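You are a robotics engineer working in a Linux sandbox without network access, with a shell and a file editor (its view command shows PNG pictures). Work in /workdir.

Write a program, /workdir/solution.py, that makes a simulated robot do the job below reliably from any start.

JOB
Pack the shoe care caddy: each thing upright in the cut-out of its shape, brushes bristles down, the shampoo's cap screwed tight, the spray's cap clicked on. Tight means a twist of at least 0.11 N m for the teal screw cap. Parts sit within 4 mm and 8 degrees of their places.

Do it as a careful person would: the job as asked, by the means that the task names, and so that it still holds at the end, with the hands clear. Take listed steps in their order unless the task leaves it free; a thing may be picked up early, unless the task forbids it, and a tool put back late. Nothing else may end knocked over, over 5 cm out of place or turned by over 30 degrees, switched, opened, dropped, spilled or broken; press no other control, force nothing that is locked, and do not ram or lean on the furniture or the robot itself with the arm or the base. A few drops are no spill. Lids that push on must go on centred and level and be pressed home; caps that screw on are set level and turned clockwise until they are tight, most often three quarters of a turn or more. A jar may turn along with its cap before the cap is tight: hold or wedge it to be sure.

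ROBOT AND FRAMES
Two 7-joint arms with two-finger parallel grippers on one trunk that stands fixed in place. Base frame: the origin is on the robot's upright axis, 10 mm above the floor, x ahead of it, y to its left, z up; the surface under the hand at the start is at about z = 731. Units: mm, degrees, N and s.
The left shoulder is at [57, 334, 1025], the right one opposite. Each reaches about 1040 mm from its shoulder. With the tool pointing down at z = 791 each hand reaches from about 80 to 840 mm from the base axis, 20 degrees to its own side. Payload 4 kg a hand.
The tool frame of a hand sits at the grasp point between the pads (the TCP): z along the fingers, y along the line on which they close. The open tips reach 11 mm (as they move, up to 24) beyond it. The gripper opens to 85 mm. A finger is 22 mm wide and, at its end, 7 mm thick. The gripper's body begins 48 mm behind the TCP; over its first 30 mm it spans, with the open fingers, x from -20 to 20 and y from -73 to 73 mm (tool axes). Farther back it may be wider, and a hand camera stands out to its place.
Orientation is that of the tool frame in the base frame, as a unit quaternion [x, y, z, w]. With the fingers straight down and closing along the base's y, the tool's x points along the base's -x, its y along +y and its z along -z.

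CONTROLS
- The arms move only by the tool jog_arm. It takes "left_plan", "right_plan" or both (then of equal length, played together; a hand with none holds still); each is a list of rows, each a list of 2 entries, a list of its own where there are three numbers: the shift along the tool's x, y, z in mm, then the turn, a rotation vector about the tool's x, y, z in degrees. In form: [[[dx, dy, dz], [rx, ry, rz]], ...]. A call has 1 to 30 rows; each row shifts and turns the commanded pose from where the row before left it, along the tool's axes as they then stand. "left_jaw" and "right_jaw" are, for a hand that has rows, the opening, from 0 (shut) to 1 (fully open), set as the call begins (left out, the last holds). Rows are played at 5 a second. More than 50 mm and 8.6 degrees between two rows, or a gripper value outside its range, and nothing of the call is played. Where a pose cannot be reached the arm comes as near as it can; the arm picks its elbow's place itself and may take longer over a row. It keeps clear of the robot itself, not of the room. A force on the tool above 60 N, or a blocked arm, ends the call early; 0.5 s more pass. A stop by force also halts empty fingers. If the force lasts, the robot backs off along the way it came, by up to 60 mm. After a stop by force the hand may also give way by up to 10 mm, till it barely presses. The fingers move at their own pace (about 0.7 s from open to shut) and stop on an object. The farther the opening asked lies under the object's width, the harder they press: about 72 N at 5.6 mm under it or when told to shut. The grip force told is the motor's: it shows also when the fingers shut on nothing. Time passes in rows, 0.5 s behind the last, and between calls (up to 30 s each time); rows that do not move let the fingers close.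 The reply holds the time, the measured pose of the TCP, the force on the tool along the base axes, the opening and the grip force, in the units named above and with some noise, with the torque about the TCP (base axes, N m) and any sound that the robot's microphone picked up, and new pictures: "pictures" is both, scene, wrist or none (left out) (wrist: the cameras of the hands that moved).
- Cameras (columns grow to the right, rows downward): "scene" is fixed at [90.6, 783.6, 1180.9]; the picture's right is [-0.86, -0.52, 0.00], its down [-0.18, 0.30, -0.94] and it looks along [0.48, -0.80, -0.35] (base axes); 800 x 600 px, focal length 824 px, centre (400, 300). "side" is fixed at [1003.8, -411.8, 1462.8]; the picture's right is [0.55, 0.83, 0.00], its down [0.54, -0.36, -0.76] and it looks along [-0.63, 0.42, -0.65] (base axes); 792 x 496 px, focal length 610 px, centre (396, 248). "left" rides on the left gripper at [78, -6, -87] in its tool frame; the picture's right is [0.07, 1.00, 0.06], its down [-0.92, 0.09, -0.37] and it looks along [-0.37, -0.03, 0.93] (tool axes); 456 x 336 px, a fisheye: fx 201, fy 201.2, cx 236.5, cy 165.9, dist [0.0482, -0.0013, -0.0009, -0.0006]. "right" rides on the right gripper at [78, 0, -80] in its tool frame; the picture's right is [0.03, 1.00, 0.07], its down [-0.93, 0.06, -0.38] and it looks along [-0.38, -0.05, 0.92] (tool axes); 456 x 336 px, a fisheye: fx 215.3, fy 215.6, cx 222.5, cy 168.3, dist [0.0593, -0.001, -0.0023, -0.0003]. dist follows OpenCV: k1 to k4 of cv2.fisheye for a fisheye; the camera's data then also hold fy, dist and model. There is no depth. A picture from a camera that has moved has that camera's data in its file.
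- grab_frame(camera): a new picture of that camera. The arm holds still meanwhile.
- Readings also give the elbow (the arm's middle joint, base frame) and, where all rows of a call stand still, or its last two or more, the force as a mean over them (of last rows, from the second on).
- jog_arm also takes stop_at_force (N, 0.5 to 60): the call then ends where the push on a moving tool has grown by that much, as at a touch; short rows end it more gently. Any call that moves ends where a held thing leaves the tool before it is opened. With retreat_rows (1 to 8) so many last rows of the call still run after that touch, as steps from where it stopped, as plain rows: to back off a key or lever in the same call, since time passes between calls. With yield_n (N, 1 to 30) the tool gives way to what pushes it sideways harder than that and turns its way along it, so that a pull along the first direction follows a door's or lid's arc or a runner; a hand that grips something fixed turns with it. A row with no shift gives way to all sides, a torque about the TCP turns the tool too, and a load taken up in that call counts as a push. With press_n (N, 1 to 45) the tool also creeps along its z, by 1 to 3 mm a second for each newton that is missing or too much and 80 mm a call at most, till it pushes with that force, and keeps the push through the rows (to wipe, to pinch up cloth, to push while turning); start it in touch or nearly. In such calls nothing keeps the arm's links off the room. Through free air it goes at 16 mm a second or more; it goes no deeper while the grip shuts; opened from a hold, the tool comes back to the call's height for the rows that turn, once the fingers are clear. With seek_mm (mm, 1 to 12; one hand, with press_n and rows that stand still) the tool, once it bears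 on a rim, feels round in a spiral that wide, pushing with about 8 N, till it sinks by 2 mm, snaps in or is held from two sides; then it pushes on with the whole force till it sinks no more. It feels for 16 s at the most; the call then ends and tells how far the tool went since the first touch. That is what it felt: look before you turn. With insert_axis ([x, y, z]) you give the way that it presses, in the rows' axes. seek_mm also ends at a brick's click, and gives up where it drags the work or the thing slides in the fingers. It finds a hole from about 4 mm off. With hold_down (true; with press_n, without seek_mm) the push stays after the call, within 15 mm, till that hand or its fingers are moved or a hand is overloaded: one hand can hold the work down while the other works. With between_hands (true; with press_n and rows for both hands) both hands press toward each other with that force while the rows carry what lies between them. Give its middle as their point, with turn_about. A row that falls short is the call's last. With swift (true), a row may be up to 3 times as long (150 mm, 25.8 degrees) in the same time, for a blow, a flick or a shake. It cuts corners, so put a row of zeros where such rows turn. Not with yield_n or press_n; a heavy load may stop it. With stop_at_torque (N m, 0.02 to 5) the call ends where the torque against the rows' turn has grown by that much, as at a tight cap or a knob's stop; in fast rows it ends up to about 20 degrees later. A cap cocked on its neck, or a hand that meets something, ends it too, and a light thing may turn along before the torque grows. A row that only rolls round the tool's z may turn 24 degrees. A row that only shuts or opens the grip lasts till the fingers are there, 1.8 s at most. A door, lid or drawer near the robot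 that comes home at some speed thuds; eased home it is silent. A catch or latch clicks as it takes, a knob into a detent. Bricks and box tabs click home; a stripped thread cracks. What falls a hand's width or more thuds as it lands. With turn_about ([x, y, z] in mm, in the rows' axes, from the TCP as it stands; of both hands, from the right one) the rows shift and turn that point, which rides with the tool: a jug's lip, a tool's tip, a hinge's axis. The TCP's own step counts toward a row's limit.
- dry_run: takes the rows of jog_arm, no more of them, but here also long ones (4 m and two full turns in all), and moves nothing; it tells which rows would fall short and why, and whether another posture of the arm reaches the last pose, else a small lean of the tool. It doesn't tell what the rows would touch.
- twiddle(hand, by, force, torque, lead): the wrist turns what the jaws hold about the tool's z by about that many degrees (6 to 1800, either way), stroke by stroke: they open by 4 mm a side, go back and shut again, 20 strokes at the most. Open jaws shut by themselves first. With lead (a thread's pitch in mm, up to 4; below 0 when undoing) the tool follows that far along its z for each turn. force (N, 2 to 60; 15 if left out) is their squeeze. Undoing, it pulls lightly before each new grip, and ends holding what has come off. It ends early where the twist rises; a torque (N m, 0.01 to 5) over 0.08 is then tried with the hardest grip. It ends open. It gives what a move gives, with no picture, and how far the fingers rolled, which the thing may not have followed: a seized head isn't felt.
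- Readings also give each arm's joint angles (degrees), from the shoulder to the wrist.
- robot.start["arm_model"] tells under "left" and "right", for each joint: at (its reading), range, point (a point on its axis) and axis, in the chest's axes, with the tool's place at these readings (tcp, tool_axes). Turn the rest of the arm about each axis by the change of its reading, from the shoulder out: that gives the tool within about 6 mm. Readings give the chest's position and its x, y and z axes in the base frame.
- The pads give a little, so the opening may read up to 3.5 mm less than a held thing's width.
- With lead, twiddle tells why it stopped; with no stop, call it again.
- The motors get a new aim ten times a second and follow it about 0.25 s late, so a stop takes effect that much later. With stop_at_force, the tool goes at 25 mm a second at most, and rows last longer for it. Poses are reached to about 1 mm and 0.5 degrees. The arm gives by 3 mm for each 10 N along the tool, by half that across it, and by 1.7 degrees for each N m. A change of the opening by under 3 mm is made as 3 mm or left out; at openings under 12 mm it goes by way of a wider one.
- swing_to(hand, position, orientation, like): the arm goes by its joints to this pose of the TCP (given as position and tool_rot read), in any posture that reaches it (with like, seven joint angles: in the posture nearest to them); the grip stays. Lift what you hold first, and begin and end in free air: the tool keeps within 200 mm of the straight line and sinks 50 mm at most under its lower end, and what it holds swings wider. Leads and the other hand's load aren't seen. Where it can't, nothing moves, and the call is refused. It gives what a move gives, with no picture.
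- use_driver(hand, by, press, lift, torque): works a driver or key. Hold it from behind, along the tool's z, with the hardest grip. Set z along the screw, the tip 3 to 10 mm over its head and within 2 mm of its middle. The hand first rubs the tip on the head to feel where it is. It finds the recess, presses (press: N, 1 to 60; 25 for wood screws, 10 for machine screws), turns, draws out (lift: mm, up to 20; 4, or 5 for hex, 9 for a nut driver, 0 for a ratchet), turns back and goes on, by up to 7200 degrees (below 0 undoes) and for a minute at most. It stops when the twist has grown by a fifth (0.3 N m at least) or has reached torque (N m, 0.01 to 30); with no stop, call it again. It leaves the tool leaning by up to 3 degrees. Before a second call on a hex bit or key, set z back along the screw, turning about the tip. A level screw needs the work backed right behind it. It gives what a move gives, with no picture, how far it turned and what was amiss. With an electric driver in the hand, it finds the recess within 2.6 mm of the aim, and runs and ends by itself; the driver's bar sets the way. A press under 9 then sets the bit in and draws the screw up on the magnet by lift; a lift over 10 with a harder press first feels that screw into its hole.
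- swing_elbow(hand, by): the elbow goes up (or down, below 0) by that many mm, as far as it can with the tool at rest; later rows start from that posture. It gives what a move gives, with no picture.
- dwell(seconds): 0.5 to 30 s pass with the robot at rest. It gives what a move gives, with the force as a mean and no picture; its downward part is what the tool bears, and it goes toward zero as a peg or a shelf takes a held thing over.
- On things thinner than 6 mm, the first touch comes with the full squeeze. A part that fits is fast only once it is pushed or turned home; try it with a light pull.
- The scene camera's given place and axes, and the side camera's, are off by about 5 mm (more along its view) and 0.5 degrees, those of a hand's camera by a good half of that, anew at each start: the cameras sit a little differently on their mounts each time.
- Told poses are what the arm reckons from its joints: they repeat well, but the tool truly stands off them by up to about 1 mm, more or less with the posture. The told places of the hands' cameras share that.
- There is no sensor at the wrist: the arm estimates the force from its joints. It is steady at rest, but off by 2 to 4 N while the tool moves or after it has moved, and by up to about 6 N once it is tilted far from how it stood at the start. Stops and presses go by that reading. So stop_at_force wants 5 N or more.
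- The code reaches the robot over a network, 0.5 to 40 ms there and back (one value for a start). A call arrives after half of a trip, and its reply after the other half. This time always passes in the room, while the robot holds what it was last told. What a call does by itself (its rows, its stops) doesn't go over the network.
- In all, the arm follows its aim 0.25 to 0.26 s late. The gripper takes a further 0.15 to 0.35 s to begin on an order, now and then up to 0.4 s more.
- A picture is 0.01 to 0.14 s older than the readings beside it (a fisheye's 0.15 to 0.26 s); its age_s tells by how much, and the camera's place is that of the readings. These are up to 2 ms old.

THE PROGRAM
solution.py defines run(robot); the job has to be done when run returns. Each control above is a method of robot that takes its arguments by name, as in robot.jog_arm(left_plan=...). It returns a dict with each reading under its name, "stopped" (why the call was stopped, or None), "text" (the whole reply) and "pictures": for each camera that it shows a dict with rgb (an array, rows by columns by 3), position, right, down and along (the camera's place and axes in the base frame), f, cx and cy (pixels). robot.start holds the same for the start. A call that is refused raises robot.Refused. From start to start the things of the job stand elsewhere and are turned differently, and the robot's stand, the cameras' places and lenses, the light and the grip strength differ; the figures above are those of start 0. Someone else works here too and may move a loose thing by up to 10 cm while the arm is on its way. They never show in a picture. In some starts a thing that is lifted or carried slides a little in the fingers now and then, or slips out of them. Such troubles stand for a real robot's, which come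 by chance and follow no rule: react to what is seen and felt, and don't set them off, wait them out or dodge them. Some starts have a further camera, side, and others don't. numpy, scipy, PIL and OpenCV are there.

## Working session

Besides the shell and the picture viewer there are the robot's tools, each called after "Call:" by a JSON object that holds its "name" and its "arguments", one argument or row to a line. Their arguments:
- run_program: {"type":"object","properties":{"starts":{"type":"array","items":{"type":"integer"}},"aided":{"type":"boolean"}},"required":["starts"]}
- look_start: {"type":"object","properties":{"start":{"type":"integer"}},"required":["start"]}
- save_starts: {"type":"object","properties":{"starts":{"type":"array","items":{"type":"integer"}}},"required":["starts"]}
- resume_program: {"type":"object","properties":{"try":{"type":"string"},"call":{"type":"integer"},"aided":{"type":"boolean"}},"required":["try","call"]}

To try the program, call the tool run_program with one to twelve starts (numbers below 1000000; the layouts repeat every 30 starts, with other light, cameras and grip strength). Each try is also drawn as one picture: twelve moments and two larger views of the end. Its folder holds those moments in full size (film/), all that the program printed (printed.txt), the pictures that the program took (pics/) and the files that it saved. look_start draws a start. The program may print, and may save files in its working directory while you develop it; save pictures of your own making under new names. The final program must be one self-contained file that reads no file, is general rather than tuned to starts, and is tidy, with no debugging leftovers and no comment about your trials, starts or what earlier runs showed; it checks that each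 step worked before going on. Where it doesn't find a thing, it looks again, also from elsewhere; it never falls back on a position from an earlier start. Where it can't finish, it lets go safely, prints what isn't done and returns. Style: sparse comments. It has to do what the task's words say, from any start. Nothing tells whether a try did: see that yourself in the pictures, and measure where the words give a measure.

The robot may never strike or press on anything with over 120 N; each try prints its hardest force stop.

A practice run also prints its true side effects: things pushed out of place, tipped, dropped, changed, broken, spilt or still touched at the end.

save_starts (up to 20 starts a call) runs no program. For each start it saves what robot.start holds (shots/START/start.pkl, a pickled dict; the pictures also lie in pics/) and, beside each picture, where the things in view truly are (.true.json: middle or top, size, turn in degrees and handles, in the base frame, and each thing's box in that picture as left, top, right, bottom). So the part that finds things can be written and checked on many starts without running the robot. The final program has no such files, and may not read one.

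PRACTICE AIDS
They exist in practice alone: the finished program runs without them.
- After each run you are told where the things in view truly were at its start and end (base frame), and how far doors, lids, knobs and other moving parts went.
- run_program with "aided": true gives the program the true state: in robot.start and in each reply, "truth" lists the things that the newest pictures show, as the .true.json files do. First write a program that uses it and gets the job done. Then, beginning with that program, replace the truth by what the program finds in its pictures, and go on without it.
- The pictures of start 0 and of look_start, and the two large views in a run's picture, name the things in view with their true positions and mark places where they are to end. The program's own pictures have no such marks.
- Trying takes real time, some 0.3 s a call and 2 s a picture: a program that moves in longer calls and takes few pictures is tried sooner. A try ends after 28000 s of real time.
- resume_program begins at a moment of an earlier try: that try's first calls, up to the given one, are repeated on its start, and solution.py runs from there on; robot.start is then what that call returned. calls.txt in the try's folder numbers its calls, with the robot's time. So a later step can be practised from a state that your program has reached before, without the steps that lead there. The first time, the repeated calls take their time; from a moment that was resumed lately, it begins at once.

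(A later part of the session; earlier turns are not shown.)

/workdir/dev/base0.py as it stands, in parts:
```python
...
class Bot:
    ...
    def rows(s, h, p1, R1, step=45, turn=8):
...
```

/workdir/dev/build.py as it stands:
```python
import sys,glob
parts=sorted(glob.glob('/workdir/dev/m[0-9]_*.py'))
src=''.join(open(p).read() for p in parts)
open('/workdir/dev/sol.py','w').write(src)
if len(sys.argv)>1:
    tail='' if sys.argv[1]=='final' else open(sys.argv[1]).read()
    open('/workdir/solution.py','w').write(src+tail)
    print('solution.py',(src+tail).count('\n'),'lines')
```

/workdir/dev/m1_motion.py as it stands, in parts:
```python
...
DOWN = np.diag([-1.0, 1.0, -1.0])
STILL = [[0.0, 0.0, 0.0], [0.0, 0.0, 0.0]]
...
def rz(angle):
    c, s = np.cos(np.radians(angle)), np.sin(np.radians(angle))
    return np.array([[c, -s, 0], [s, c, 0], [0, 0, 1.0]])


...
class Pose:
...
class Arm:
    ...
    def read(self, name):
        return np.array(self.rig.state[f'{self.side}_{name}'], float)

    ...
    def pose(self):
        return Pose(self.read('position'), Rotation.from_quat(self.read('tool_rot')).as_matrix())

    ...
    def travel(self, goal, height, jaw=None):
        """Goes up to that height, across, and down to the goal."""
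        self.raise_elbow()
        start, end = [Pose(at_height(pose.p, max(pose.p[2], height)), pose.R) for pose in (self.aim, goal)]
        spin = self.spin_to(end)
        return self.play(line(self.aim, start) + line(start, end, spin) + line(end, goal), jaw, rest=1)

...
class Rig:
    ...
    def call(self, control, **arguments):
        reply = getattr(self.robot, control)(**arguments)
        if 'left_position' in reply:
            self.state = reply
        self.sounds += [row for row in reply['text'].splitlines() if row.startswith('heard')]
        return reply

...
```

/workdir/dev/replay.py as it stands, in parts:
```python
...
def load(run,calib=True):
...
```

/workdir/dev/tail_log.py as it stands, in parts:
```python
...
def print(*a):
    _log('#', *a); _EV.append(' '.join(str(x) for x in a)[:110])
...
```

Call:
{"name": "run_program", "arguments": {
  "starts": [0],
  "aided": true
}}

```text
start 0: the program ran to its end; ended at 1550 s after 991 calls; force stops 0; side effects: the hand isn't clear of kit shampoo; picture: runs/013_start0/film.png
truly, at the start (base frame, mm): shoe care caddy middle [548.0, 15.0, 758.0], turned -77.0 degrees; shoe shampoo bottle middle [604.0, 334.0, 795.0], turned 164.0 degrees; rain guard spray can middle [606.0, -195.0, 802.0], turned -10.0 degrees; whitener stick middle [448.0, 346.0, 783.0], turned -28.0 degrees; red lace packet middle [356.0, -144.0, 772.0], turned -170.0 degrees; long sole brush middle [389.0, -318.0, 762.0], turned -51.0 degrees; oval soft brush middle [656.0, 186.0, 762.0], turned 126.0 degrees; yellow suede eraser middle [501.0, 212.0, 761.0], turned -91.0 degrees; leather wax tin middle [393.0, 176.0, 759.0], turned -158.0 degrees; teal screw cap middle [416.0, -35.0, 752.0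], turned -123.0 degrees; white spray cap middle [523.0, -177.0, 759.0], turned 163.0 degrees; care kit work board middle [507.0, -3.0, 737.0], turned -91.0 degrees; dish soap flip lid middle [790.0, 465.0, 1021.0], turned to 88.0 degrees (shut 0.0, open 150.0)
truly, at the end (base frame, mm): shoe care caddy middle [542.0, 20.0, 758.0], turned -76.0 degrees; shoe shampoo bottle middle [571.0, 125.0, 807.0], turned -77.0 degrees; rain guard spray can middle [589.0, 51.0, 815.0], turned -57.0 degrees; whitener stick middle [604.0, -9.0, 796.0], turned -17.0 degrees; red lace packet middle [618.0, -68.0, 784.0], turned -166.0 degrees; long sole brush middle [473.0, 65.0, 774.0], turned -76.0 degrees; oval soft brush middle [523.0, 98.0, 774.0], turned 104.0 degrees; yellow suede eraser middle [541.0, 5.0, 773.0], turned -76.0 degrees; leather wax tin middle [528.0, -81.0, 771.0], turned -159.0 degrees; teal screw cap middle [571.0, 125.0, 856.0], turned -129.0 degrees; white spray cap middle [589.0, 51.0, 865.0], turned 162.0 degrees; care kit work board middle [507.0, -4.0, 737.0], turned -91.0 degrees; white left trainer tongue middle [875.0, -63.0, 876.0], turned to 45.9 degrees (shut 0.0, open 150.0); white left trainer middle [906.0, -68.0, 813.0], turned -176.0 degrees; green brush pot middle [699.0, 492.0, 774.0], turned 96.0 degrees; yellow soap tub middle [886.0, 361.0, 777.0], turned 106.0 degrees
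truly, parts that move: dish soap flip lid turns from 0 (shut) to 150 (open) degrees: 88 at the start, 88 to 88 on the way, 88 at the end; white left trainer tongue turns from 0 (shut) to 150 (open) degrees: 45.9 at the start, 45.9 to 45.9 on the way, 45.9 at the end
mmanded p | twist 0.0 stopped in row 3 (left hand): the torque grew by the amount asked; the commanded pose is now the mea | twist 0.0 stopped in row 3 (left hand): the torque grew by the amount asked; the commanded pose is now the mea | twist 0.0 stopped in row 2 (left hand): the torque grew by the amount asked; the commanded pose is now the mea | twist 0.0 stopped in row 3 (left hand): the torque grew by the amount asked; the commanded pose is now the mea | twist 0.009999999999999995 stopped in row 2 (left hand): the torque grew by the amount asked; the commanded po | twist 0.009999999999999995 stopped in row 2 (left hand): the torque grew by the amount asked; the commanded po | 922 SETBACK the screw cap did not get tight | twist -0.009999999999999995 stopped in row 3 (left hand): the torque grew by the amount asked; the commanded p | twist -0.01 stopped in row 3 (left hand): the torque grew by the amount asked; the commanded pose is now the m | twist 0.0 stopped in row 2 (left hand): the torque grew by the amount asked; the commanded pose is now the mea | twist 0.0 stopped in row 2 (left hand): the torque grew by the amount asked; the commanded pose is now the mea | twist 0.0 stopped in row 3 (left hand): the torque grew by the amount asked; the commanded pose is now the mea | twist 0.0 stopped in row 2 (left hand): the torque grew by the amount asked; the commanded pose is now the mea | twist 0.0 stopped in row 2 (left hand): the torque grew by the amount asked; the commanded pose is now the mea | twist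 0.0 stopped in row 3 (left hand): the torque grew by the amount asked; the commanded pose is now the mea | twist 0.0 stopped in row 3 (left hand): the torque grew by the amount asked; the commanded pose is now the mea | 991 SETBACK the screw cap did not get tight |  self.advance, name)
    ~~~~~~~~~~~~^^^^^^^^^^^^^^^^^^^^^^^^^^
  File "solution.py", line 1745, in attempt
    step(*arguments)
    ~~~~^^^^^^^^^^^^
  File "solution.py", line 1835, in g
    r = f(self, *a, **k)
  File "solution.py", line 1720, in advance
    self.screw_tight(thing, views)
    ~~~~~~~~~~~~~~~~^^^^^^^^^^^^^^
  File "solution.py", line 1693, in screw_tight
    raise Setback('the screw cap did not get tight')
          ~~~~~~~^^^^^^^^^^^^^^^^^^^^^^^^^^^^^^^^^^^
  File "solution.py", line 1861, in _sinit
    if _G['setbacks'] > _LIMIT: raise RuntimeError('too many setbacks')
                                ^^^^^^^^^^^^^^^^^^^^^^^^^^^^^^^^^^^^^^^
RuntimeError: too many setbacks
```

```bash
cd /workdir; cat > dev/l.sh <<'E'
# usage: l.sh RUN from to [all]  -> log lines between call numbers
awk -v a=$2 -v b=$3 '$1>=a && $1<=b' runs/$1/log.txt | sed -e 's/; the commanded pose[^|]*//' -e 's/stopped in row \([0-9]*\) ([a-z]* hand): /STOP\1 /' -e 's/the force on the tool changed by as much as was asked/FORCE/' -e 's/the torque grew by the amount asked/TORQUE/' -e 's/| q .*//' -e 's/  */ /g' -e "s/'//g" | if [ -z "$4" ]; then grep -v '^ *[0-9]* [0-9.]* \. '; else grep -v ' look '; fi
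E
sh dev/l.sh 013_start0 0 330 | grep -v -e advance -e FORCE -e sweep | cut -c1-170
```

```text
 51 110.8 < examine whitener stick at [448.4 345.4 783.7] tilt 0 sc 0.66 | err [ 0.4 -0.6 0.7] tilt 0 yaw -3.1 belief 0.66 
 51 110.8 < survey scale 1.028 acket 0.86 ampoo 0.72 stick 0.66 brush 0.77 raser 0.84 x tin 0.73 brush 0.69 w cap 0.80 y can 0.56 y cap 0.79
 58 129.7 < examine eraser at [501.2 211.9 760.9] tilt 0 sc 0.93 | err [ 0.2 -0.1 -0.1] tilt 0 yaw -0.4 belief 0.93 
 58 129.7 > reach_for left cost 0.1 w 23.9 grasp [ 0. 0. 42.] lean 0/0 end [547. -1. 756.]
 60 132.7 < track eraser at [501.1 211.9 760.7] tilt 0 sc 0.93 | err [ 0.1 -0.1 -0.3] tilt 0 yaw -0.5
 62 133.7 < track eraser at [501. 211.9 760.7] tilt 0 sc 0.93 | err [-0. -0.1 -0.3] tilt 0 yaw -0.6
 64 135.4 < track eraser at [500.9 211.9 760.9] tilt 0 sc 0.93 | err [-0.1 -0.1 -0.1] tilt 0 yaw -0.6
 67 138.4 < see_hold 0.88 vs pose [-0.51 0.33 0.01] [0. 0.4 0.1] vs seems [-0.51 0.33 0.01] [0. 0.4 0.1] err [ 0.3 -1.1 -0.1] tilt 0 yaw 0.4
 69 140.6 < see_hold 0.92 vs pose [-0.3 0.64 0.2 ] [0. 1.1 0.1] vs seems [0.2 0.31 0.19] [0. 0.6 0.1] err [-0.1 -0.7 -0.1] tilt 0 yaw 0.4
 69 140.6 < refit 0.99 n 1 [548.25 14.6 769.98] yaw 103.33
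 72 144.5 < lower eraser gap 13.0
 73 156.8 ! jog_a l 3 {press_n: 10, seek_mm: 4} [540.4 5.9 798.5] yaw 105.5 [-0. 0.] F [-6.3 -5.4 10.5] T [0.07 0.14 0.04] w 23.6 43.4 the left tool went since the first 
 73 156.8 < insert True gap 0.2
 82 178.9 < refit 0.90 n 3 [541.64 18.81 770.09] yaw 104.36
 82 178.9 < examine eraser at [540.4 5.2 772.7] tilt 0 sc 0.94 | err [-0.6 -0.8 -0.3] tilt 0 yaw -0.5 belief 0.94 goal miss [-1.2 -0.5 -0.6]
 89 193.9 < examine oval brush at [655.9 185.4 762.1] tilt 0 sc 0.75 | err [-0.1 -0.6 0.1] tilt 0 yaw -0.1 belief 0.75 
 89 193.9 > reach_for left cost 0.3 w 32.1 grasp [ 0. 0. 44.] lean 0/0 end [522. 97. 756.]
 91 197.2 < track oval brush at [655.8 185.5 761.9] tilt 0 sc 0.75 | err [-0.2 -0.5 -0.1] tilt 0 yaw -0.2
 93 198.2 < track oval brush at [655.5 185.5 762. ] tilt 0 sc 0.75 | err [-0.5 -0.5 0. ] tilt 0 yaw -0.2
 95 199.9 < track oval brush at [655.3 185.5 762.3] tilt 0 sc 0.75 | err [-0.7 -0.5 0.3] tilt 0 yaw -0.2
 98 202.5 < see_hold 0.70 vs pose [ 0.05 0.29 -0.27] [0.1 0.3 0.1] vs seems [ 0.05 0.29 -0.27] [0.1 0.3 0.1] err [ 0.1 -0.7 0.3] tilt 0 yaw -0.3
 100 204.5 < see_hold 0.70 vs pose [ 0.1 0.51 -0.33] [ 0.1 0.9 -0.1] vs seems [ 0.04 0.23 -0.06] [ 0.1 0.6 -0.1] err [ 0.2 -0.9 0.7] tilt 0 yaw -0.5
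 100 204.5 < refit 0.99 n 1 [541.5 19.44 770.18] yaw 104.37
 103 209.5 < lower oval brush gap 0.1
 103 209.5 < insert True gap 0.1
 112 231.8 < refit 0.98 n 3 [541.58 18.99 770.06] yaw 104.41
 112 231.8 < examine oval brush at [521.5 97.3 775. ] tilt 0 sc 0.85 | err [-0.5 -0.7 1. ] tilt 0 yaw -0.5 belief 0.85 goal miss [ 0.4 -0.1 0.6]
 120 249.9 < examine sole brush at [ 389.4 -318. 762.2] tilt 0 sc 0.88 | err [0.4 0. 0.2] tilt 0 yaw 0.1 belief 0.88 
 120 249.9 > reach_for right cost 2.6 w 31.9 grasp [ 0. 0. 53.] lean 0/0 end [472. 65. 756.]
 122 252.4 < track sole brush at [ 389.5 -318.1 762.2] tilt 0 sc 0.88 | err [ 0.5 -0.1 0.2] tilt 0 yaw 0.1
 124 253.3 < track sole brush at [ 389.4 -318.1 762.2] tilt 0 sc 0.88 | err [ 0.4 -0.1 0.2] tilt 0 yaw 0.1
 126 254.7 < track sole brush at [ 389.4 -318.2 762.2] tilt 0 sc 0.88 | err [ 0.4 -0.2 0.2] tilt 0 yaw 0.1
 129 257.4 < see_hold 0.90 vs pose [ 0.76 0.25 -1.21] [0. 1. 0.1] vs seems [ 0.76 0.25 -1.21] [0. 1. 0.1] err [ 0.4 -0.2 0.2] tilt 0 yaw 0.4
 131 260.6 < see_hold 0.76 vs pose [ 0.31 0.3 -0.58] [0.1 0.3 0.2] vs seems [-0.44 0.05 0.63] [ 0. -0.7 0.1] err [-0.1 -0.8 0.8] tilt 0 yaw 0.5
 131 260.6 < refit 1.00 n 1 [541.35 17.46 770. ] yaw 104.45
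 134 265.4 < lower sole brush gap 0.3
 134 265.4 < insert True gap 0.3
 144 288.8 < refit 0.96 n 3 [542.26 18.61 770.78] yaw 104.44
 144 288.8 < examine sole brush at [472.7 64.4 775.2] tilt 0 sc 0.91 | err [ 0.7 -0.6 1.2] tilt 0 yaw -0.5 belief 0.91 goal miss [-0.3 0.4 0.2]
 152 309.1 < examine wax tin at [393. 175.5 759.2] tilt 0 sc 0.77 | err [ 0. -0.5 0.2] tilt 0 yaw 0.0 belief 0.77 
 152 309.1 > reach_for left cost 0.8 w 54.7 grasp [ 0. 0. 39.] lean 0/0 end [528. -82. 757.]
 154 311.7 < track wax tin at [392.9 175.6 759.1] tilt 0 sc 0.77 | err [-0.1 -0.4 0.1] tilt 0 yaw 0.0
 156 312.6 < track wax tin at [392.8 175.6 759.2] tilt 0 sc 0.77 | err [-0.2 -0.4 0.2] tilt 0 yaw 0.0
 158 314.2 < track wax tin at [392.7 175.4 759.4] tilt 0 sc 0.77 | err [-0.3 -0.6 0.4] tilt 0 yaw 0.0
 161 317.1 < see_hold 0.75 vs pose [ 0.25 0.32 -0.46] [ 0.1 -0.2 0. ] vs seems [ 0.25 0.32 -0.46] [ 0.1 -0.2 0. ] err [-0.2 -0.5 0.4] tilt 0 yaw 0.0
 163 319.8 < see_hold 0.85 vs pose [ 1.19 0.56 -0.91] [0.1 0.2 0. ] vs seems [ 0.94 0.23 -0.46] [-0. 0.4 0. ] err [-0.1 -0.2 0.9] tilt 0 yaw 0.0
 163 319.8 < refit 0.92 n 1 [540.92 19.25 769.4 ] yaw 104.43
 166 324.7 < lower wax tin gap 0.8
 166 324.7 < insert True gap 0.8
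 177 351.6 < refit 0.92 n 3 [542.17 18.49 769.97] yaw 104.46
 177 351.6 < examine wax tin at [528.3 -82.2 771.5] tilt 0 sc 0.83 | err [ 0.3 -1.2 0.5] tilt 0 yaw 0.0 belief 0.83 goal miss [ 0.2 -0.4 0.1]
 185 372.4 < examine whitener stick at [448.7 345.5 783.8] tilt 0 sc 0.67 | err [ 0.7 -0.5 0.8] tilt 0 yaw -3.7 belief 0.67 
 185 372.4 > reach_for left cost 0.1 w 23.9 grasp [ 0. 0. 59.] lean 0/0 end [605. -10. 756.]
 187 374.5 < track whitener stick at [448.7 345.5 783.8] tilt 0 sc 0.67 | err [ 0.7 -0.5 0.8] tilt 0 yaw -3.5
 189 375.5 < track whitener stick at [448.6 345.4 783.7] tilt 0 sc 0.67 | err [ 0.6 -0.6 0.7] tilt 0 yaw -3.6
 191 378.4 < track whitener stick at [448.5 345.3 783.6] tilt 0 sc 0.67 | err [ 0.5 -0.7 0.6] tilt 0 yaw -3.7
 194 381.4 < see_hold 0.53 vs pose [-0.04 0.3 -0.11] [-0.1 0.3 0. ] vs seems [-0.04 0.3 -0.11] [-0.1 0.3 0. ] err [-0.1 -0.5 0.6] tilt 0 yaw 1.2
 196 384.6 < see_hold 0.64 vs pose [ 0.36 0.35 -0.04] [-0.1 0.9 0.1] vs seems [0.4 0.06 0.07] [0. 0.5 0. ] err [ 0.2 -0.3 0.5] tilt 1 yaw 0.2
 196 384.6 < refit 0.99 n 1 [541.57 19.02 770.07] yaw 104.40
 199 390.0 < lower whitener stick gap 0.1
 199 390.0 < insert True gap 0.1
 208 409.7 < refit 0.97 n 3 [541.64 18.84 769.92] yaw 104.41
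 208 409.7 < examine whitener stick at [604. -9.1 795.6] tilt 0 sc 0.69 | err [ 0. -0.1 -0.4] tilt 0 yaw -1.8 belief 0.69 goal miss [ 0.3 -0. -0.2]
 216 431.3 < examine lace packet at [ 356.2 -144.2 772.4] tilt 0 sc 0.89 | err [ 0.2 -0.2 0.4] tilt 0 yaw 0.7 belief 0.89 
 216 431.3 > reach_for right cost 0.1 w 34.1 grasp [ 0. 0. 59.] lean 0/0 end [619. -67. 756.]
 218 434.2 < track lace packet at [ 356.2 -144.1 772.4] tilt 0 sc 0.89 | err [ 0.2 -0.1 0.4] tilt 0 yaw 0.6
 220 435.2 < track lace packet at [ 356.2 -144.1 772.5] tilt 0 sc 0.89 | err [ 0.2 -0.1 0.5] tilt 0 yaw 0.6
 222 437.1 < track lace packet at [ 356.2 -144.1 772.6] tilt 0 sc 0.89 | err [ 0.2 -0.1 0.6] tilt 0 yaw 0.6
 225 439.4 < see_hold 0.88 vs pose [ 0.35 0.23 -0.13] [0. 0.3 0. ] vs seems [ 0.35 0.23 -0.13] [0. 0.3 0. ] err [ 0.3 -0.1 0.6] tilt 0 yaw -0.4
 227 442.2 < see_hold 0.94 vs pose [ 0.07 0.22 -0.45] [0. 0.6 0.1] vs seems [-0.28 -0.01 -0.32] [0. 0.2 0. ] err [ 0.7 -0.9 0.5] tilt 0 yaw 0.4
 227 442.2 < refit 0.94 n 1 [541.69 18.38 771.03] yaw 104.42
 230 448.5 < lower lace packet gap -0.7
 230 448.5 < insert True gap -0.7
 239 468.8 < refit 0.97 n 3 [542.07 19.02 770.1 ] yaw 104.42
 239 468.8 < examine lace packet at [618.7 -67.1 784.7] tilt 0 sc 0.81 | err [-0.3 -0.1 0.7] tilt 0 yaw -0.2 belief 0.81 goal miss [ 0. 0.8 -0. ]
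 247 487.0 < examine shampoo at [604.4 333.7 795.3] tilt 0 sc 0.76 | err [ 0.4 -0.3 0.3] tilt 0 yaw -0.2 belief 0.76 
 247 487.0 > reach_for left cost 0.1 w 30.5 grasp [ 0. 0. 80.] lean 0/0 end [570. 124. 756.]
 249 489.6 < track shampoo at [604.5 333.6 795.4] tilt 0 sc 0.76 | err [ 0.5 -0.4 0.4] tilt 0 yaw -0.1
 251 490.5 < track shampoo at [604.4 333.5 795.5] tilt 0 sc 0.76 | err [ 0.4 -0.5 0.5] tilt 0 yaw 0.0
 253 493.5 < track shampoo at [604.4 333.4 795.5] tilt 0 sc 0.76 | err [ 0.4 -0.6 0.5] tilt 0 yaw -0.1
 256 496.3 < see_hold 0.68 vs pose [-1.53 0.15 0.75] [ 0. -0.9 0. ] vs seems [-1.53 0.15 0.75] [ 0. -0.9 0. ] err [ 0.4 -0.6 0.5] tilt 0 yaw 0.0
 257 498.0 ! jog_a l 11 {} [586.5 226.1 868.1] yaw 133.3 [ 0. -0.] F [-1.6 -0.3 3.1] T [ 0.15 -0.21 0.03] w 23.6 0.0 STOP6 the held thing left the tool
 257 498.0 ! SETBACK the shampoo slipped out of the fingers
 266 517.9 < examine shampoo at [569.3 249.9 759.1] tilt 90 sc 0.85 | err [ 0.3 -1.1 1.1] tilt 90 yaw 0.0 belief 0.81 
 281 550.3 < examine shampoo at [569.2 249.9 758.8] tilt 90 sc 0.85 | err [ 0.2 -1.1 0.8] tilt 90 yaw 0.0 belief 0.81 
 281 550.3 > reach_for left cost 16.3 w 52.9 grasp [ 0. 15. 48.] lean 45/45 end [625. 248. 744.]
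 283 556.9 < track shampoo at [569.3 249.8 758.8] tilt 90 sc 0.85 | err [ 0.3 -1.2 0.8] tilt 90 yaw 0.0
 285 557.9 < track shampoo at [569.3 249.7 758.8] tilt 90 sc 0.85 | err [ 0.3 -1.3 0.8] tilt 90 yaw 0.0
 287 559.9 < track shampoo at [569.3 249.6 758.8] tilt 90 sc 0.85 | err [ 0.3 -1.4 0.8] tilt 90 yaw 0.0
 290 562.7 < see_hold 0.84 vs pose [-1.03 -0.29 0.94] [ 0.1 -0.4 -0.1] vs seems [-1.03 -0.29 0.94] [ 0.1 -0.4 -0.1] err [-0.4 -1.5 0.8] tilt 90 yaw 0.0
 294 575.2 < see_hold 0.80 vs pose [-1.33 -0.61 1.11] [ 0.1 -0.4 -0.1] vs seems [-0.3 -0.32 0.17] [ 0.1 0. -0.1] err [-0.8 -0.4 0.2] tilt 0 yaw -0.1
 297 579.0 < lower shampoo gap 0.2
 300 583.0 ! swing l 0 {by: 30.15} [610.9 255.2 935. ] yaw -30.0 [-22. -39.] F [-0.1 -1.3 -0.6] T [ 0.06 -0.04 0.14] w 64.2 0.0 left hand out of reach, approached as far 
 301 588.0 ! jog_a l 28 {} [ 464.6 469.5 1016.6] yaw -151.1 [-4. -7.] F [-1.4 -1.4 0.7] T [ 0.26 -0.21 0.13] w 65.0 0.0 left hand out of reach, approached as far as the a
 308 615.8 < examine shampoo at [625.6 247.9 795.1] tilt 0 sc 0.75 | err [ 0.6 -0.1 0.1] tilt 0 yaw 0.7 belief 0.75 
 308 615.8 > reach_for left cost 0.2 w 30.5 grasp [ 0. 0. 80.] lean 0/0 end [570. 124. 756.]
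 310 619.1 < track shampoo at [625.7 247.9 794.9] tilt 0 sc 0.75 | err [ 0.7 -0.1 -0.1] tilt 0 yaw 0.7
 312 620.0 < track shampoo at [625.7 247.9 794.8] tilt 0 sc 0.75 | err [ 0.7 -0.1 -0.2] tilt 0 yaw 0.8
 314 623.0 < track shampoo at [625.7 247.8 794.9] tilt 0 sc 0.75 | err [ 0.7 -0.2 -0.1] tilt 0 yaw 0.7
 317 625.8 < see_hold 0.74 vs pose [-1.47 0.2 -0.03] [ 0. -0.5 0. ] vs seems [-1.47 0.2 -0.03] [ 0. -0.5 0. ] err [-0.2 -0.3 -0.1] tilt 0 yaw 0.5
 319 628.2 < see_hold 0.73 vs pose [-1.63 0.23 0.21] [ 0. -0.4 0. ] vs seems [-0.16 0.03 0.25] [0. 0. 0.] err [0.2 0.1 0.5] tilt 0 yaw 0.4
 319 628.2 < refit 0.99 n 1 [541.7 19.1 769.83] yaw 104.36
 322 633.2 < lower shampoo gap 0.2
 322 633.2 < insert True gap 0.2
```

```bash
cd /workdir; sh dev/l.sh 013_start0 65 75 all | cut -c1-330; echo; sh dev/l.sh 013_start0 331 410 all | grep -v -e advance -e track -e dwell | cut -c1-230 | tail -62; python - <<'E'
import pickle
d=pickle.load(open('runs/013_start0/rec.pkl','rb')); print(d['scene']['cutouts'])
E
```

```text
 65 136.2 . jog_a l 1 {stop_at_force: 7} [501.4 211.7 785.8] yaw 88.5 [ 0. -0.] F [-0.8 -0.5 2. ] T [ 0.21 -0.07 -0.06] w 38.0 0.0 
 66 138.4 . jog_a l 2 {left_jaw: 0.22} [501.4 212.3 786. ] yaw 88.4 [0. 0.] F [-0.5 -0.7 0.3] T [ 0.22 -0.05 -0.06] w 23.6 43.1 
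 67 138.4 < see_hold 0.88 vs pose [-0.51 0.33 0.01] [0. 0.4 0.1] vs seems [-0.51 0.33 0.01] [0. 0.4 0.1] err [ 0.3 -1.1 -0.1] tilt 0 yaw 0.4
 68 140.6 . jog_a l 8 {} [547.8 -0.3 827. ] yaw 103.4 [-0. -0.] F [ 0. -1.1 -0.1] T [0.25 0.02 0.02] w 23.6 43.2 
 69 140.6 < see_hold 0.92 vs pose [-0.3 0.64 0.2 ] [0. 1.1 0.1] vs seems [0.2 0.31 0.19] [0. 0.6 0.1] err [-0.1 -0.7 -0.1] tilt 0 yaw 0.4
 69 140.6 < refit 0.99 n 1 [548.25 14.6 769.98] yaw 103.33
 70 141.5 . jog_a l 1 {} [547.7 0.1 826.7] yaw 103.4 [-0. -0.] F [-0.4 -0.8 -0.1] T [ 0.2 -0.04 0.02] w 23.6 43.1 
 71 142.2 . jog_a l 1 {} [546.9 0.9 826.9] yaw 103.4 [-0. -0.] F [-0.6 -0.6 -0.1] T [0.17 0. 0.05] w 23.6 43.0 
 72 144.5 ! jog_a l 15 {stop_at_force: 6} [547.9 0. 811.3] yaw 103.4 [-0. -0.] F [-0.3 -1.5 1.2] T [ 0.27 0.04 -0.06] w 23.6 43.4 STOP9 FORCE
 72 144.5 < lower eraser gap 13.0
 73 156.8 ! jog_a l 3 {press_n: 10, seek_mm: 4} [540.4 5.9 798.5] yaw 105.5 [-0. 0.] F [-6.3 -5.4 10.5] T [0.07 0.14 0.04] w 23.6 43.4 the left tool went since the first touch: [-6.9, 5.6, 0.1] 
 73 156.8 < insert True gap 0.2
 74 158.7 . jog_a l 2 {left_jaw: 0.44} [540.5 5.9 798.5] yaw 105.5 [-0. 0.] F [ 0.4 -0.6 1. ] T [0.13 0.02 0.01] w 37.6 0.0 
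 75 160.4 . jog_a l 6 {} [544.1 11.3 928.7] yaw 105.4 [-0. -0.] F [-1.6 -1. 1.2] T [ 0.25 -0.23 -0.02] w 37.6 0.1 
 75 160.4 > advance === eraser

 341 674.3 . jog_a l 2 {} [414.7 -35.9 791.6] yaw 29.9 [-0. 0.] F [-1.4 -1.3 1.6] T [ 0.25 -0.16 0.17] w 39.5 0.1 
 343 675.8 . jog_a l 5 {stop_at_force: 7} [415.9 -35.2 771.5] yaw 29.9 [-0. 0.] F [-1.6 -2.2 1.5] T [ 0.35 -0.21 0.05] w 39.5 0.1 
 345 676.6 . jog_a l 1 {stop_at_force: 7} [415.9 -35.3 771.7] yaw 29.9 [-0. 0.] F [-1.6 -2.2 1.5] T [ 0.35 -0.22 0.06] w 39.5 0.1 
 346 678.6 . jog_a l 2 {left_jaw: 0.22} [415. -36. 771.7] yaw 29.9 [-0. 0.] F [-2. -2.1 1.8] T [ 0.34 -0.32 0.03] w 27.0 70.2 
 347 678.6 < see_hold 0.81 vs pose [-0.16 0.13 -0.02] [ 0. -0.5 0. ] vs seems [-0.16 0.13 -0.02] [ 0. -0.5 0. ] err [-0.4 -0.7 -1.1] tilt 0 yaw 0.0
 348 680.0 . swing l 0 {by: 18.74} [415. -35.7 771.7] yaw 29.9 [-0. 0.] F [-0.7 -1.7 1.9] T [ 0.27 -0.11 0.19] w 27.0 70.3 
 349 682.5 . jog_a l 10 {} [570. 123.7 901.7] yaw 29.5 [ 0. -0.] F [-0.6 -0.3 1.9] T [-0.04 -0.1 0.04] w 26.2 70.0 
 350 682.5 < see_hold 0.71 vs pose [-0.06 0.17 0.35] [ 0. -0.6 0. ] vs seems [0.1 0.04 0.37] [ 0. -0.1 0. ] err [-0.3 -0.9 -1.1] tilt 0 yaw 0.0
 350 682.5 < refit 0.99 n 1 [541.01 18.78 769.8 ] yaw 104.37
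 351 683.4 . jog_a l 1 {} [568.8 122.7 901.9] yaw 29.5 [-0. -0.] F [-1.7 0. 1.8] T [-0.05 -0.22 0.01] w 26.2 69.1 
 352 684.1 . jog_a l 1 {} [568.8 123.5 900.7] yaw 29.4 [0. 0.] F [-2.5 -1.2 0.6] T [ 0.22 -0.26 -0.04] w 26.2 69.3 
 353 686.8 ! jog_a l 14 {stop_at_force: 6} [569. 123.6 880.3] yaw 29.4 [-0. 0.] F [-2.8 -0.4 2.8] T [ 0.09 -0.29 0.17] w 26.2 69.4 STOP11 FORCE
 353 686.8 < lower screw cap gap 5.7
 353 686.8 < insert True gap 5.7
 354 688.3 . jog_a l 2 {left_jaw: 0.47} [569.1 123.6 880.3] yaw 29.4 [-0. 0.] F [-2.5 -0.5 2.5] T [ 0.09 -0.24 0.17] w 39.9 0.0 
 355 689.4 . jog_a l 3 {} [568.7 123.7 935. ] yaw 29.4 [-0. 0.] F [-2.6 -0.9 2.1] T [ 0.18 -0.43 0.13] w 39.9 0.1 
 356 693.5 . jog_a l 15 {left_jaw: 1.0} [587. 238. 937.3] yaw 89.9 [-21. 21.] F [-1.9 -0.8 0.6] T [ 0.27 -0.36 0.04] w 85.1 0.0 
 358 695.6 . jog_a l 6 {left_jaw: 1.0} [466.9 183.7 931.9] yaw 89.9 [-15. 0.] F [-2.7 -0.9 2. ] T [ 0.27 -0.41 0.27] w 85.1 0.1 
 360 698.3 . jog_a l 11 {left_jaw: 1.0} [555.8 130.4 977.2] yaw 119.7 [11. 11.] F [-1.5 0.6 0.9] T [-0.13 -0.17 0.14] w 85.1 0.0 
 361 698.3 < refit 1.00 n 3 [541.52 19.13 769.69] yaw 104.34
 361 698.3 < examine screw cap at [569.1 124.4 860.1] tilt 0 sc 0.76 | err [ 0.1 -0.6 -0.9] tilt 0 yaw 0.0 belief 0.65 goal miss [0.8 1.1 5.4]
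 361 698.3 > reach_for left cost 2.5 w 25.9 grasp [ 0. 0. 28.] lean 0/0 end [569. 124. 851.]
 362 703.0 . jog_a l 17 {left_jaw: 0.47} [568.9 123.9 939.9] yaw -149.7 [-0. -0.] F [ 0. -1.3 2.4] T [ 0.25 -0.04 0.16] w 39.5 0.1 
 364 703.9 . jog_a l 2 {} [569.6 124.6 898.5] yaw -149.9 [ 0. -0.] F [-0.7 0.1 2. ] T [-0.01 -0.14 -0.01] w 39.5 0.0 
 366 705.5 . jog_a l 5 {stop_at_force: 7} [568.4 124.3 879.5] yaw -149.9 [ 0. -0.] F [-1.7 -1.6 1.9] T [ 0.21 -0.21 0.23] w 39.5 0.0 
 368 706.2 . jog_a l 1 {stop_at_force: 7} [568.5 124.3 879.9] yaw -149.9 [-0. -0.] F [-1.5 -1.8 1.8] T [ 0.24 -0.2 0.23] w 39.5 0.1 
 369 708.2 . jog_a l 2 {left_jaw: 0.22} [568.6 124.2 880. ] yaw -149.9 [ 0. -0.] F [-1.6 -1.9 2. ] T [ 0.24 -0.21 0.23] w 26.2 70.0 
 370 714.8 . jog_a l 30 {press_n: 6, stop_at_torque: 0.25} [569.5 124.7 879.2] yaw 120.0 [-0. -0.] F [-1.5 0.2 5.2] T [ 0.09 -0.31 0.08] w 26.2 70.4 
 371 721.3 . jog_a l 30 {press_n: 6, stop_at_torque: 0.25} [569.9 124.3 878.7] yaw 30.1 [-0. -0.] F [-1.9 -1.2 8.3] T [ 0.21 -0.35 0.09] w 26.2 70.4 
 373 724.0 . jog_a l 2 {left_jaw: 0.47} [570. 124.4 878.7] yaw 30.1 [-0. -0.] F [-2.2 -1.4 3. ] T [ 0.22 -0.3 0.09] w 39.9 0.1 
 374 725.0 # twist -0.010000000000000009 None
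 375 730.1 . jog_a l 23 {} [568.6 124.2 875.6] yaw -150.3 [-0. 0.] F [-2. -0.7 1.7] T [ 0.18 -0.24 0.08] w 39.9 0.0 
 376 732.1 . jog_a l 2 {left_jaw: 0.22} [568.6 124.2 875.8] yaw -150.5 [-0. 0.] F [-2. -0.8 1.6] T [ 0.18 -0.25 0.07] w 26.2 69.9 
 377 738.7 . jog_a l 30 {press_n: 6, stop_at_torque: 0.25} [570.2 124.9 875. ] yaw 120.4 [ 0. -0.] F [0.7 0.6 5.1] T [ 0.18 -0.04 0.09] w 26.2 70.0 
 378 745.2 . jog_a l 30 {press_n: 6, stop_at_torque: 0.25} [570.1 123.4 874.5] yaw 30.1 [ 0. -0.] F [0. 0.2 6.6] T [ 0.06 -0.07 0.05] w 26.2 70.0 
 380 748.1 . jog_a l 2 {left_jaw: 0.47} [570. 123.6 874.5] yaw 30.1 [ 0. -0.] F [-1.1 -0.8 2.9] T [ 0.11 -0.02 0.04] w 39.9 0.0 
 381 749.1 # twist 0.009999999999999995 None
 382 754.3 . jog_a l 23 {} [567.8 123.6 871.7] yaw -150.0 [-0. 1.] F [-1.3 -2.2 1.7] T [ 0.23 -0.36 0. ] w 39.9 0.1 
 383 756.3 . jog_a l 2 {left_jaw: 0.22} [568.6 124.1 871.2] yaw -149.9 [-0. 1.] F [-2.1 -1.6 0.8] T [ 0.08 -0.3 0.03] w 26.2 70.0 
 384 762.1 ! jog_a l 30 {press_n: 6, stop_at_torque: 0.25} [569.3 124.4 870.5] yaw 167.0 [ 0. -0.] F [-1.1 -2.1 1.9] T [ 0.2 -0.02 0.21] w 26.2 69.6 STOP15 TORQUE
 386 764.4 . jog_a l 2 {left_jaw: 0.47} [569.2 124.4 870.6] yaw 167.0 [ 0. -0.] F [-0.4 -1.6 1.7] T [ 0.21 -0.03 0.21] w 39.9 0.1 
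 387 765.4 # twist 0.0 STOP15 TORQUE
 388 767.1 . jog_a l 6 {} [568.9 124.1 870.8] yaw -149.9 [-0. -0.] F [-0.8 -1.3 0.6] T [ 0.18 -0.05 0.06] w 39.9 0.1 
 389 769.2 . jog_a l 2 {left_jaw: 0.22} [568.9 124. 870.8] yaw -149.9 [-0. -0.] F [-1. -1.3 0.9] T [ 0.15 -0.1 0.07] w 26.2 70.5 
 390 776.1 . jog_a l 30 {press_n: 6, stop_at_torque: 0.25} [569.5 124.9 870. ] yaw 120.1 [ 0. -0.] F [-0.9 -1.2 4.9] T [ 0.34 -0.09 0.14] w 26.2 69.6 
 391 782.2 ! jog_a l 30 {press_n: 6, stop_at_torque: 0.25} [570.4 124.4 869.6] yaw 39.8 [ 0. -0.] F [-1. -0.4 1.9] T [ 0.16 -0.17 0.01] w 26.2 70.2 STOP29 TORQUE
 393 784.6 . jog_a l 2 {left_jaw: 0.47} [570.6 124.3 869.6] yaw 39.8 [-0. -0.] F [-1.1 -0.5 1.7] T [ 0.07 -0.22 0. ] w 39.9 0.1 
 394 785.6 # twist 0.0 STOP29 TORQUE
 395 790.5 . jog_a l 22 {} [569.6 123.9 869.9] yaw -150.2 [-0. -0.] F [-2. -2.5 2.5] T [ 0.36 -0.3 0.12] w 39.9 0.1 
 396 792.5 . jog_a l 2 {left_jaw: 0.22} [569.7 123.9 869.8] yaw -150.1 [-0. -0.] F [-1.5 -1.9 2.4] T [ 0.29 -0.21 0.13] w 25.8 69.7 
 397 800.2 . jog_a l 30 {press_n: 6, stop_at_torque: 0.25} [570.1 124.3 869.1] yaw 120.3 [-0. 0.] F [-3.6 -0.7 5.1] T [ 0.12 -0.32 -0.03] w 25.8 69.7 
 398 807.0 ! jog_a l 30 {press_n: 6, stop_at_torque: 0.25} [569.9 124.7 868.7] yaw 66.1 [ 0. -0.] F [-1.9 -0.8 2.6] T [ 0.34 -0.4 0.01] w 25.8 69.6 STOP20 TORQUE
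 400 809.4 . jog_a l 2 {left_jaw: 0.47} [569.8 124.4 868.7] yaw 66.1 [ 0. -0.] F [-2.2 -1.4 2.2] T [ 0.33 -0.39 0.02] w 39.9 0.1 
 401 810.4 # twist -0.01 STOP20 TORQUE
 402 814.5 . jog_a l 18 {} [568.9 123.2 868.7] yaw -150.0 [ 0. -0.] F [-1.5 -2. 0.7] T [ 0.37 -0.23 0.1 ] w 39.9 0.0 
 403 816.7 . jog_a l 2 {left_jaw: 0.22} [569.8 123.5 869.7] yaw -150.0 [ 0. -0.] F [-0.4 1. 3. ] T [ 0.01 -0.23 0.1 ] w 26.2 70.5 
 404 818.0 ! jog_a l 30 {press_n: 6, stop_at_torque: 0.25} [569.9 123.7 869.7] yaw -156.5 [ 0. -0.] F [-2.3 -0.3 1.5] T [ 0.26 -0.48 0.07] w 27.0 70.5 STOP4 TORQUE
 406 820.3 . jog_a l 2 {left_jaw: 0.47} [569.9 123.7 869.7] yaw -156.5 [ 0. -0.] F [-2.6 -0.4 1.2] T [ 0.19 -0.44 0.06] w 40.3 0.0 
 407 821.3 # twist 0.0 STOP4 TORQUE
 408 822.0 . jog_a l 1 {} [568.6 123.8 870. ] yaw -149.7 [ 0. -0.] F [-1.2 -1.1 1.4] T [ 0.25 -0.19 0.09] w 40.3 0.1 
 409 824.0 . jog_a l 2 {left_jaw: 0.22} [568.6 123.8 870. ] yaw -149.7 [ 0. -0.] F [-1.2 -1.3 1.3] T [ 0.25 -0.2 0.07] w 26.2 70.3 
 410 824.9 ! jog_a l 30 {press_n: 6, stop_at_torque: 0.25} [569. 124. 869.9] yaw -150.2 [ 0. -0.] F [ 0.2 -1. 1.7] T [ 0.22 -0.09 -0.04] w 26.2 69.9 STOP2 TORQUE
{'eraser': array([-13.70298965,   3.97752811,   1.23202641, 180.        ]), 'lace packet': array([-99.78060099, -52.11314952,   1.15685458,   0.        ]), 'oval brush': array([7.83166226e+01, 1.72572180e-02, 9.87144629e-01, 0.00000000e+00]), 'shampoo': array([ 92.26885349, -51.96706044,   0.79646791,   0.        ]), 'sole brush': array([60.36136285, 54.02197015,  1.21245832,  0.        ]), 'spray can': array([ 18.31985748, -52.00101249,   0.83320028,   0.        ]), 'wax tin': array([-91.77058679,  37.97762797,   0.9674913 ,   0.        ]), 'whitener stick': array([-41.70796391, -52.0296696 ,   1.24132131,   0.        ])}
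```

```bash
cd /workdir; grep -h "first touch" runs/013_start0/log.txt | cut -c150-600; grep "^ 30[01] " runs/013_start0/log.txt | cut -c130-420; cat > dev/tail_noise.py <<'E'

np.set_printoptions(suppress=True, precision=2, linewidth=220)
def run(robot):
    rig = Rig(robot); a = rig.arms[0]; out = []
    a.travel(Pose(np.array([550, 150, 950.]), rz(100) @ DOWN), 900)
    def series(tag, rows, n=8, **o):
        P = []
        for i in range(n):
            rig.call('jog_arm', left_plan=rows(i), **o) if rows else rig.call('dwell', seconds=1.0)
            P.append(np.r_[a.pose.p - [550, 150, 950], a.read('torque')[2]])
        out.append(tag + '\n' + str(np.array(P).T))
    series('still1', lambda i: [STILL])
    series('dwell', None, 5)
    series('still5', lambda i: [STILL] * 5)
    series('z 0.3', lambda i: [[[0, 0, 0.3], [0, 0, 0]]], 12)
    series('z 2.5', lambda i: [[[0, 0, 2.5], [0, 0, 0]]], 12)
    series('z 2.5 force', lambda i: [[[0, 0, 2.5], [0, 0, 0]]], 12, stop_at_force=6)
    series('z +-10', lambda i: [[[0, 0, 2.5 * (-1) ** i], [0, 0, 0]]] * 4, 12)
    series('z +-10 rest', lambda i: [[[0, 0, 2.5 * (-1) ** i], [0, 0, 0]]] * 4 + [STILL] * 3, 12)
    series('still1', lambda i: [STILL])
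    series('turn .5', lambda i: [[[0, 0, 0], [0, 0, .5]], STILL, STILL], 16)
    series('turn 2', lambda i: [[[0, 0, 0], [0, 0, 2]], STILL, STILL], 16)
    open('log.txt', 'w').write('\n'.join(out))
E
python dev/build.py dev/tail_noise.py
```

```text
 left tool went since the first touch: [-6.9, 5.6, 0.1] | q [ 27.  52. -13.  75.  12.  55.  33.]
the right tool went since the first touch: [-3.6, 2.6, -13.4] stopped in row 3 (right hand): it sank and bears again, or is held from two sides; the commanded pose is now the measured one | q [ 41.  56.  11.  51.  -8.  74. -78.]
the right tool went since the first touch: [0.0, 0.3, -0.7] heard: snap stopped in row 3 (right hand): it sank and bears again, or is held from two sides; the commanded pose is now the measured one | q [  43.   56.   21.   49.  -18.   78. -103.]
 0.0 left hand out of reach, approached as far as the arm can: row 1 | q [-40.  34. -48. 118. 143.   1.  73.]
t hand out of reach, approached as far as the arm can: row 22 (row 22: joint 5, 7 at its end (1 is at the shoulder); short by 11.0 mm and 5.0 degre | q [-32.  15. -10.  96. 176. -64. 175.]
solution.py 1810 lines
```

Call:
{"name": "run_program", "arguments": {
  "starts": [0],
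  "aided": true
}}

```text
start 0: the program ran to its end; ended at 136 s after 123 calls; force stops 0; side effects: none; picture: runs/014_start0/film.png
truly, at the start (base frame, mm): shoe care caddy middle [548.0, 15.0, 758.0], turned -77.0 degrees; shoe shampoo bottle middle [604.0, 334.0, 795.0], turned 164.0 degrees; rain guard spray can middle [606.0, -195.0, 802.0], turned -10.0 degrees; whitener stick middle [448.0, 346.0, 783.0], turned -28.0 degrees; red lace packet middle [356.0, -144.0, 772.0], turned -170.0 degrees; long sole brush middle [389.0, -318.0, 762.0], turned -51.0 degrees; oval soft brush middle [656.0, 186.0, 762.0], turned 126.0 degrees; yellow suede eraser middle [501.0, 212.0, 761.0], turned -91.0 degrees; leather wax tin middle [393.0, 176.0, 759.0], turned -158.0 degrees; teal screw cap middle [416.0, -35.0, 752.0], turned -123.0 degrees; white spray cap middle [523.0, -177.0, 759.0], turned 163.0 degrees; care kit work board middle [507.0, -3.0, 737.0], turned -91.0 degrees; dish soap flip lid middle [790.0, 465.0, 1021.0], turned to 88.0 degrees (shut 0.0, open 150.0)
truly, at the end (base frame, mm): shoe care caddy middle [548.0, 15.0, 758.0], turned -77.0 degrees; shoe shampoo bottle middle [604.0, 334.0, 795.0], turned 164.0 degrees; rain guard spray can middle [606.0, -195.0, 802.0], turned -10.0 degrees; whitener stick middle [448.0, 346.0, 783.0], turned -28.0 degrees; red lace packet middle [356.0, -144.0, 772.0], turned -170.0 degrees; long sole brush middle [389.0, -318.0, 762.0], turned -51.0 degrees; oval soft brush middle [656.0, 186.0, 762.0], turned 126.0 degrees; yellow suede eraser middle [501.0, 212.0, 761.0], turned -91.0 degrees; leather wax tin middle [393.0, 176.0, 759.0], turned -158.0 degrees; teal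 screw cap middle [416.0, -35.0, 752.0], turned -123.0 degrees; white spray cap middle [523.0, -177.0, 759.0], turned 163.0 degrees; care kit work board middle [507.0, -3.0, 737.0], turned -91.0 degrees; white left trainer tongue middle [875.0, -63.0, 876.0], turned to 45.9 degrees (shut 0.0, open 150.0); green brush pot middle [699.0, 492.0, 774.0], turned 96.0 degrees; yellow soap tub middle [886.0, 361.0, 777.0], turned 106.0 degrees; dish soap bottle middle [805.0, 483.0, 865.0], turned -129.0 degrees
truly, parts that move: dish soap flip lid turns from 0 (shut) to 150 (open) degrees: 88 at the start, 88 to 88 on the way, 88 at the end; white left trainer tongue turns from 0 (shut) to 150 (open) degrees: 45.9 at the start, 45.9 to 45.9 on the way, 45.9 at the end
```

```bash
cd /workdir; cat runs/014_start0/log.txt
```

```text
still1
[[ 0.1   0.1   0.1   0.1   0.1   0.1   0.1   0.1 ]
 [ 0.6   0.6   0.6   0.6   0.6   0.6   0.6   0.6 ]
 [-0.3  -0.4  -0.4  -0.4  -0.4  -0.4  -0.4  -0.4 ]
 [ 0.07  0.07  0.06  0.07  0.07  0.07  0.07  0.07]]
dwell
[[ 0.1   0.1   0.1   0.1   0.1 ]
 [ 0.6   0.6   0.6   0.6   0.6 ]
 [-0.4  -0.4  -0.4  -0.4  -0.4 ]
 [ 0.07  0.07  0.07  0.07  0.07]]
still5
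[[ 0.1   0.1   0.1   0.1   0.1   0.1   0.1   0.1 ]
 [ 0.6   0.6   0.6   0.6   0.6   0.6   0.6   0.6 ]
 [-0.4  -0.4  -0.4  -0.4  -0.4  -0.4  -0.4  -0.4 ]
 [ 0.07  0.06  0.06  0.07  0.07  0.07  0.07  0.06]]
z 0.3
[[ 0.1   0.1   0.    0.    0.   -0.1  -0.1  -0.1  -0.1   0.    0.1   0.1 ]
 [ 0.6   0.6   0.6   0.6   0.6   0.5   0.5   0.5   0.5   0.8   0.7   0.7 ]
 [-0.4  -0.4  -1.4  -1.4  -1.3  -2.4  -2.4  -2.3  -2.3  -3.2  -3.1  -3.1 ]
 [ 0.07  0.06  0.09  0.09  0.09  0.    0.    0.01  0.01 -0.01 -0.02 -0.02]]
z 2.5
[[ -0.2    0.    -0.2    0.1   -0.5   -0.5   -0.4   -0.3    0.1   -0.2   -0.2    0.  ]
 [  0.5    0.9    0.6    0.5    0.1    0.6    0.4    0.4    0.2    0.5    0.2    0.2 ]
 [ -6.5   -8.6  -11.1  -13.1  -16.7  -18.6  -21.1  -23.5  -26.4  -28.8  -30.9  -33.7 ]
 [  0.01   0.11   0.17   0.16   0.11   0.07   0.07   0.06   0.07   0.17   0.1    0.01]]
z 2.5 force
[[  0.1    0.1    0.    -0.3   -0.4   -0.3   -0.2   -0.2   -0.4   -0.4   -0.5    0.  ]
 [  0.     0.1    0.     0.     0.1    0.    -0.2    0.1    0.    -0.1   -0.2    0.  ]
 [-36.1  -38.4  -40.8  -43.8  -46.   -48.5  -51.7  -53.7  -55.9  -58.5  -60.9  -63.2 ]
 [ -0.01   0.02   0.07   0.01   0.01  -0.03   0.02  -0.02   0.01   0.08   0.07   0.03]]
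z +-10
[[ -0.3   -0.1   -0.2   -0.5   -0.4   -0.3   -0.4   -0.6   -0.4    0.1   -0.5   -0.4 ]
 [  0.1    0.     0.     0.3    0.     0.2    0.    -0.1   -0.1    0.7    0.2   -0.1 ]
 [-73.3  -63.7  -73.6  -63.4  -73.7  -63.9  -73.6  -63.6  -74.2  -63.3  -74.1  -63.9 ]
 [  0.09   0.04   0.17   0.09   0.01  -0.04   0.04   0.     0.03   0.01   0.09   0.09]]
z +-10 rest
[[ -0.4   -0.4   -0.3   -0.4   -0.4   -0.4   -0.5   -0.1    0.1   -0.3   -0.4   -0.6 ]
 [ -0.2    0.    -0.3    0.2    0.     0.2    0.2    0.1   -0.2    0.1    0.     0.3 ]
 [-73.5  -64.1  -73.4  -63.3  -74.1  -63.5  -73.7  -64.2  -73.7  -63.3  -73.8  -63.5 ]
 [  0.07  -0.07   0.02   0.09  -0.04   0.05   0.11   0.08   0.07  -0.01   0.1    0.06]]
still1
[[ -0.7   -0.6   -0.6   -0.6   -0.6   -0.6   -0.6   -0.6 ]
 [  0.4    0.3    0.3    0.3    0.3    0.4    0.3    0.4 ]
 [-63.5  -63.5  -63.5  -63.5  -63.5  -63.5  -63.5  -63.5 ]
 [  0.06   0.06   0.06   0.06   0.06   0.06   0.06   0.06]]
turn .5
[[ -0.6   -0.7   -0.7   -0.7   -0.7   -0.7   -0.7   -0.7   -0.7   -0.4   -0.2   -0.2   -0.2   -0.2   -0.3   -0.3 ]
 [  0.4    0.4    0.4    0.4    0.4    0.4    0.5    0.5    0.5    0.4    0.2    0.2    0.2    0.2    0.2    0.2 ]
 [-63.5  -63.6  -63.6  -63.7  -63.7  -63.8  -63.8  -63.9  -63.9  -63.   -63.3  -63.3  -63.3  -63.4  -63.4  -63.4 ]
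 [  0.06   0.07   0.06   0.     0.02   0.02   0.05   0.01   0.01   0.02   0.03  -0.02   0.01   0.05   0.09   0.05]]
turn 2
[[ -0.3   -0.3   -0.3   -0.2   -0.3   -0.2   -0.5   -0.6   -0.6   -0.6    0.1    0.    -0.6   -0.3   -0.3   -0.3 ]
 [  0.    -0.1   -0.1    0.    -0.1   -0.1    0.4    0.3    0.1    0.     0.4    0.4    0.2    0.4    0.4    0.3 ]
 [-63.4  -63.4  -63.4  -63.3  -63.4  -63.7  -63.4  -63.6  -63.4  -63.4  -63.3  -63.4  -63.3  -63.6  -63.4  -63.3 ]
 [  0.14   0.08   0.09   0.01   0.03  -0.08   0.07  -0.04  -0.06  -0.14  -0.04  -0.03  -0.02   0.01  -0.05  -0.05]]
```

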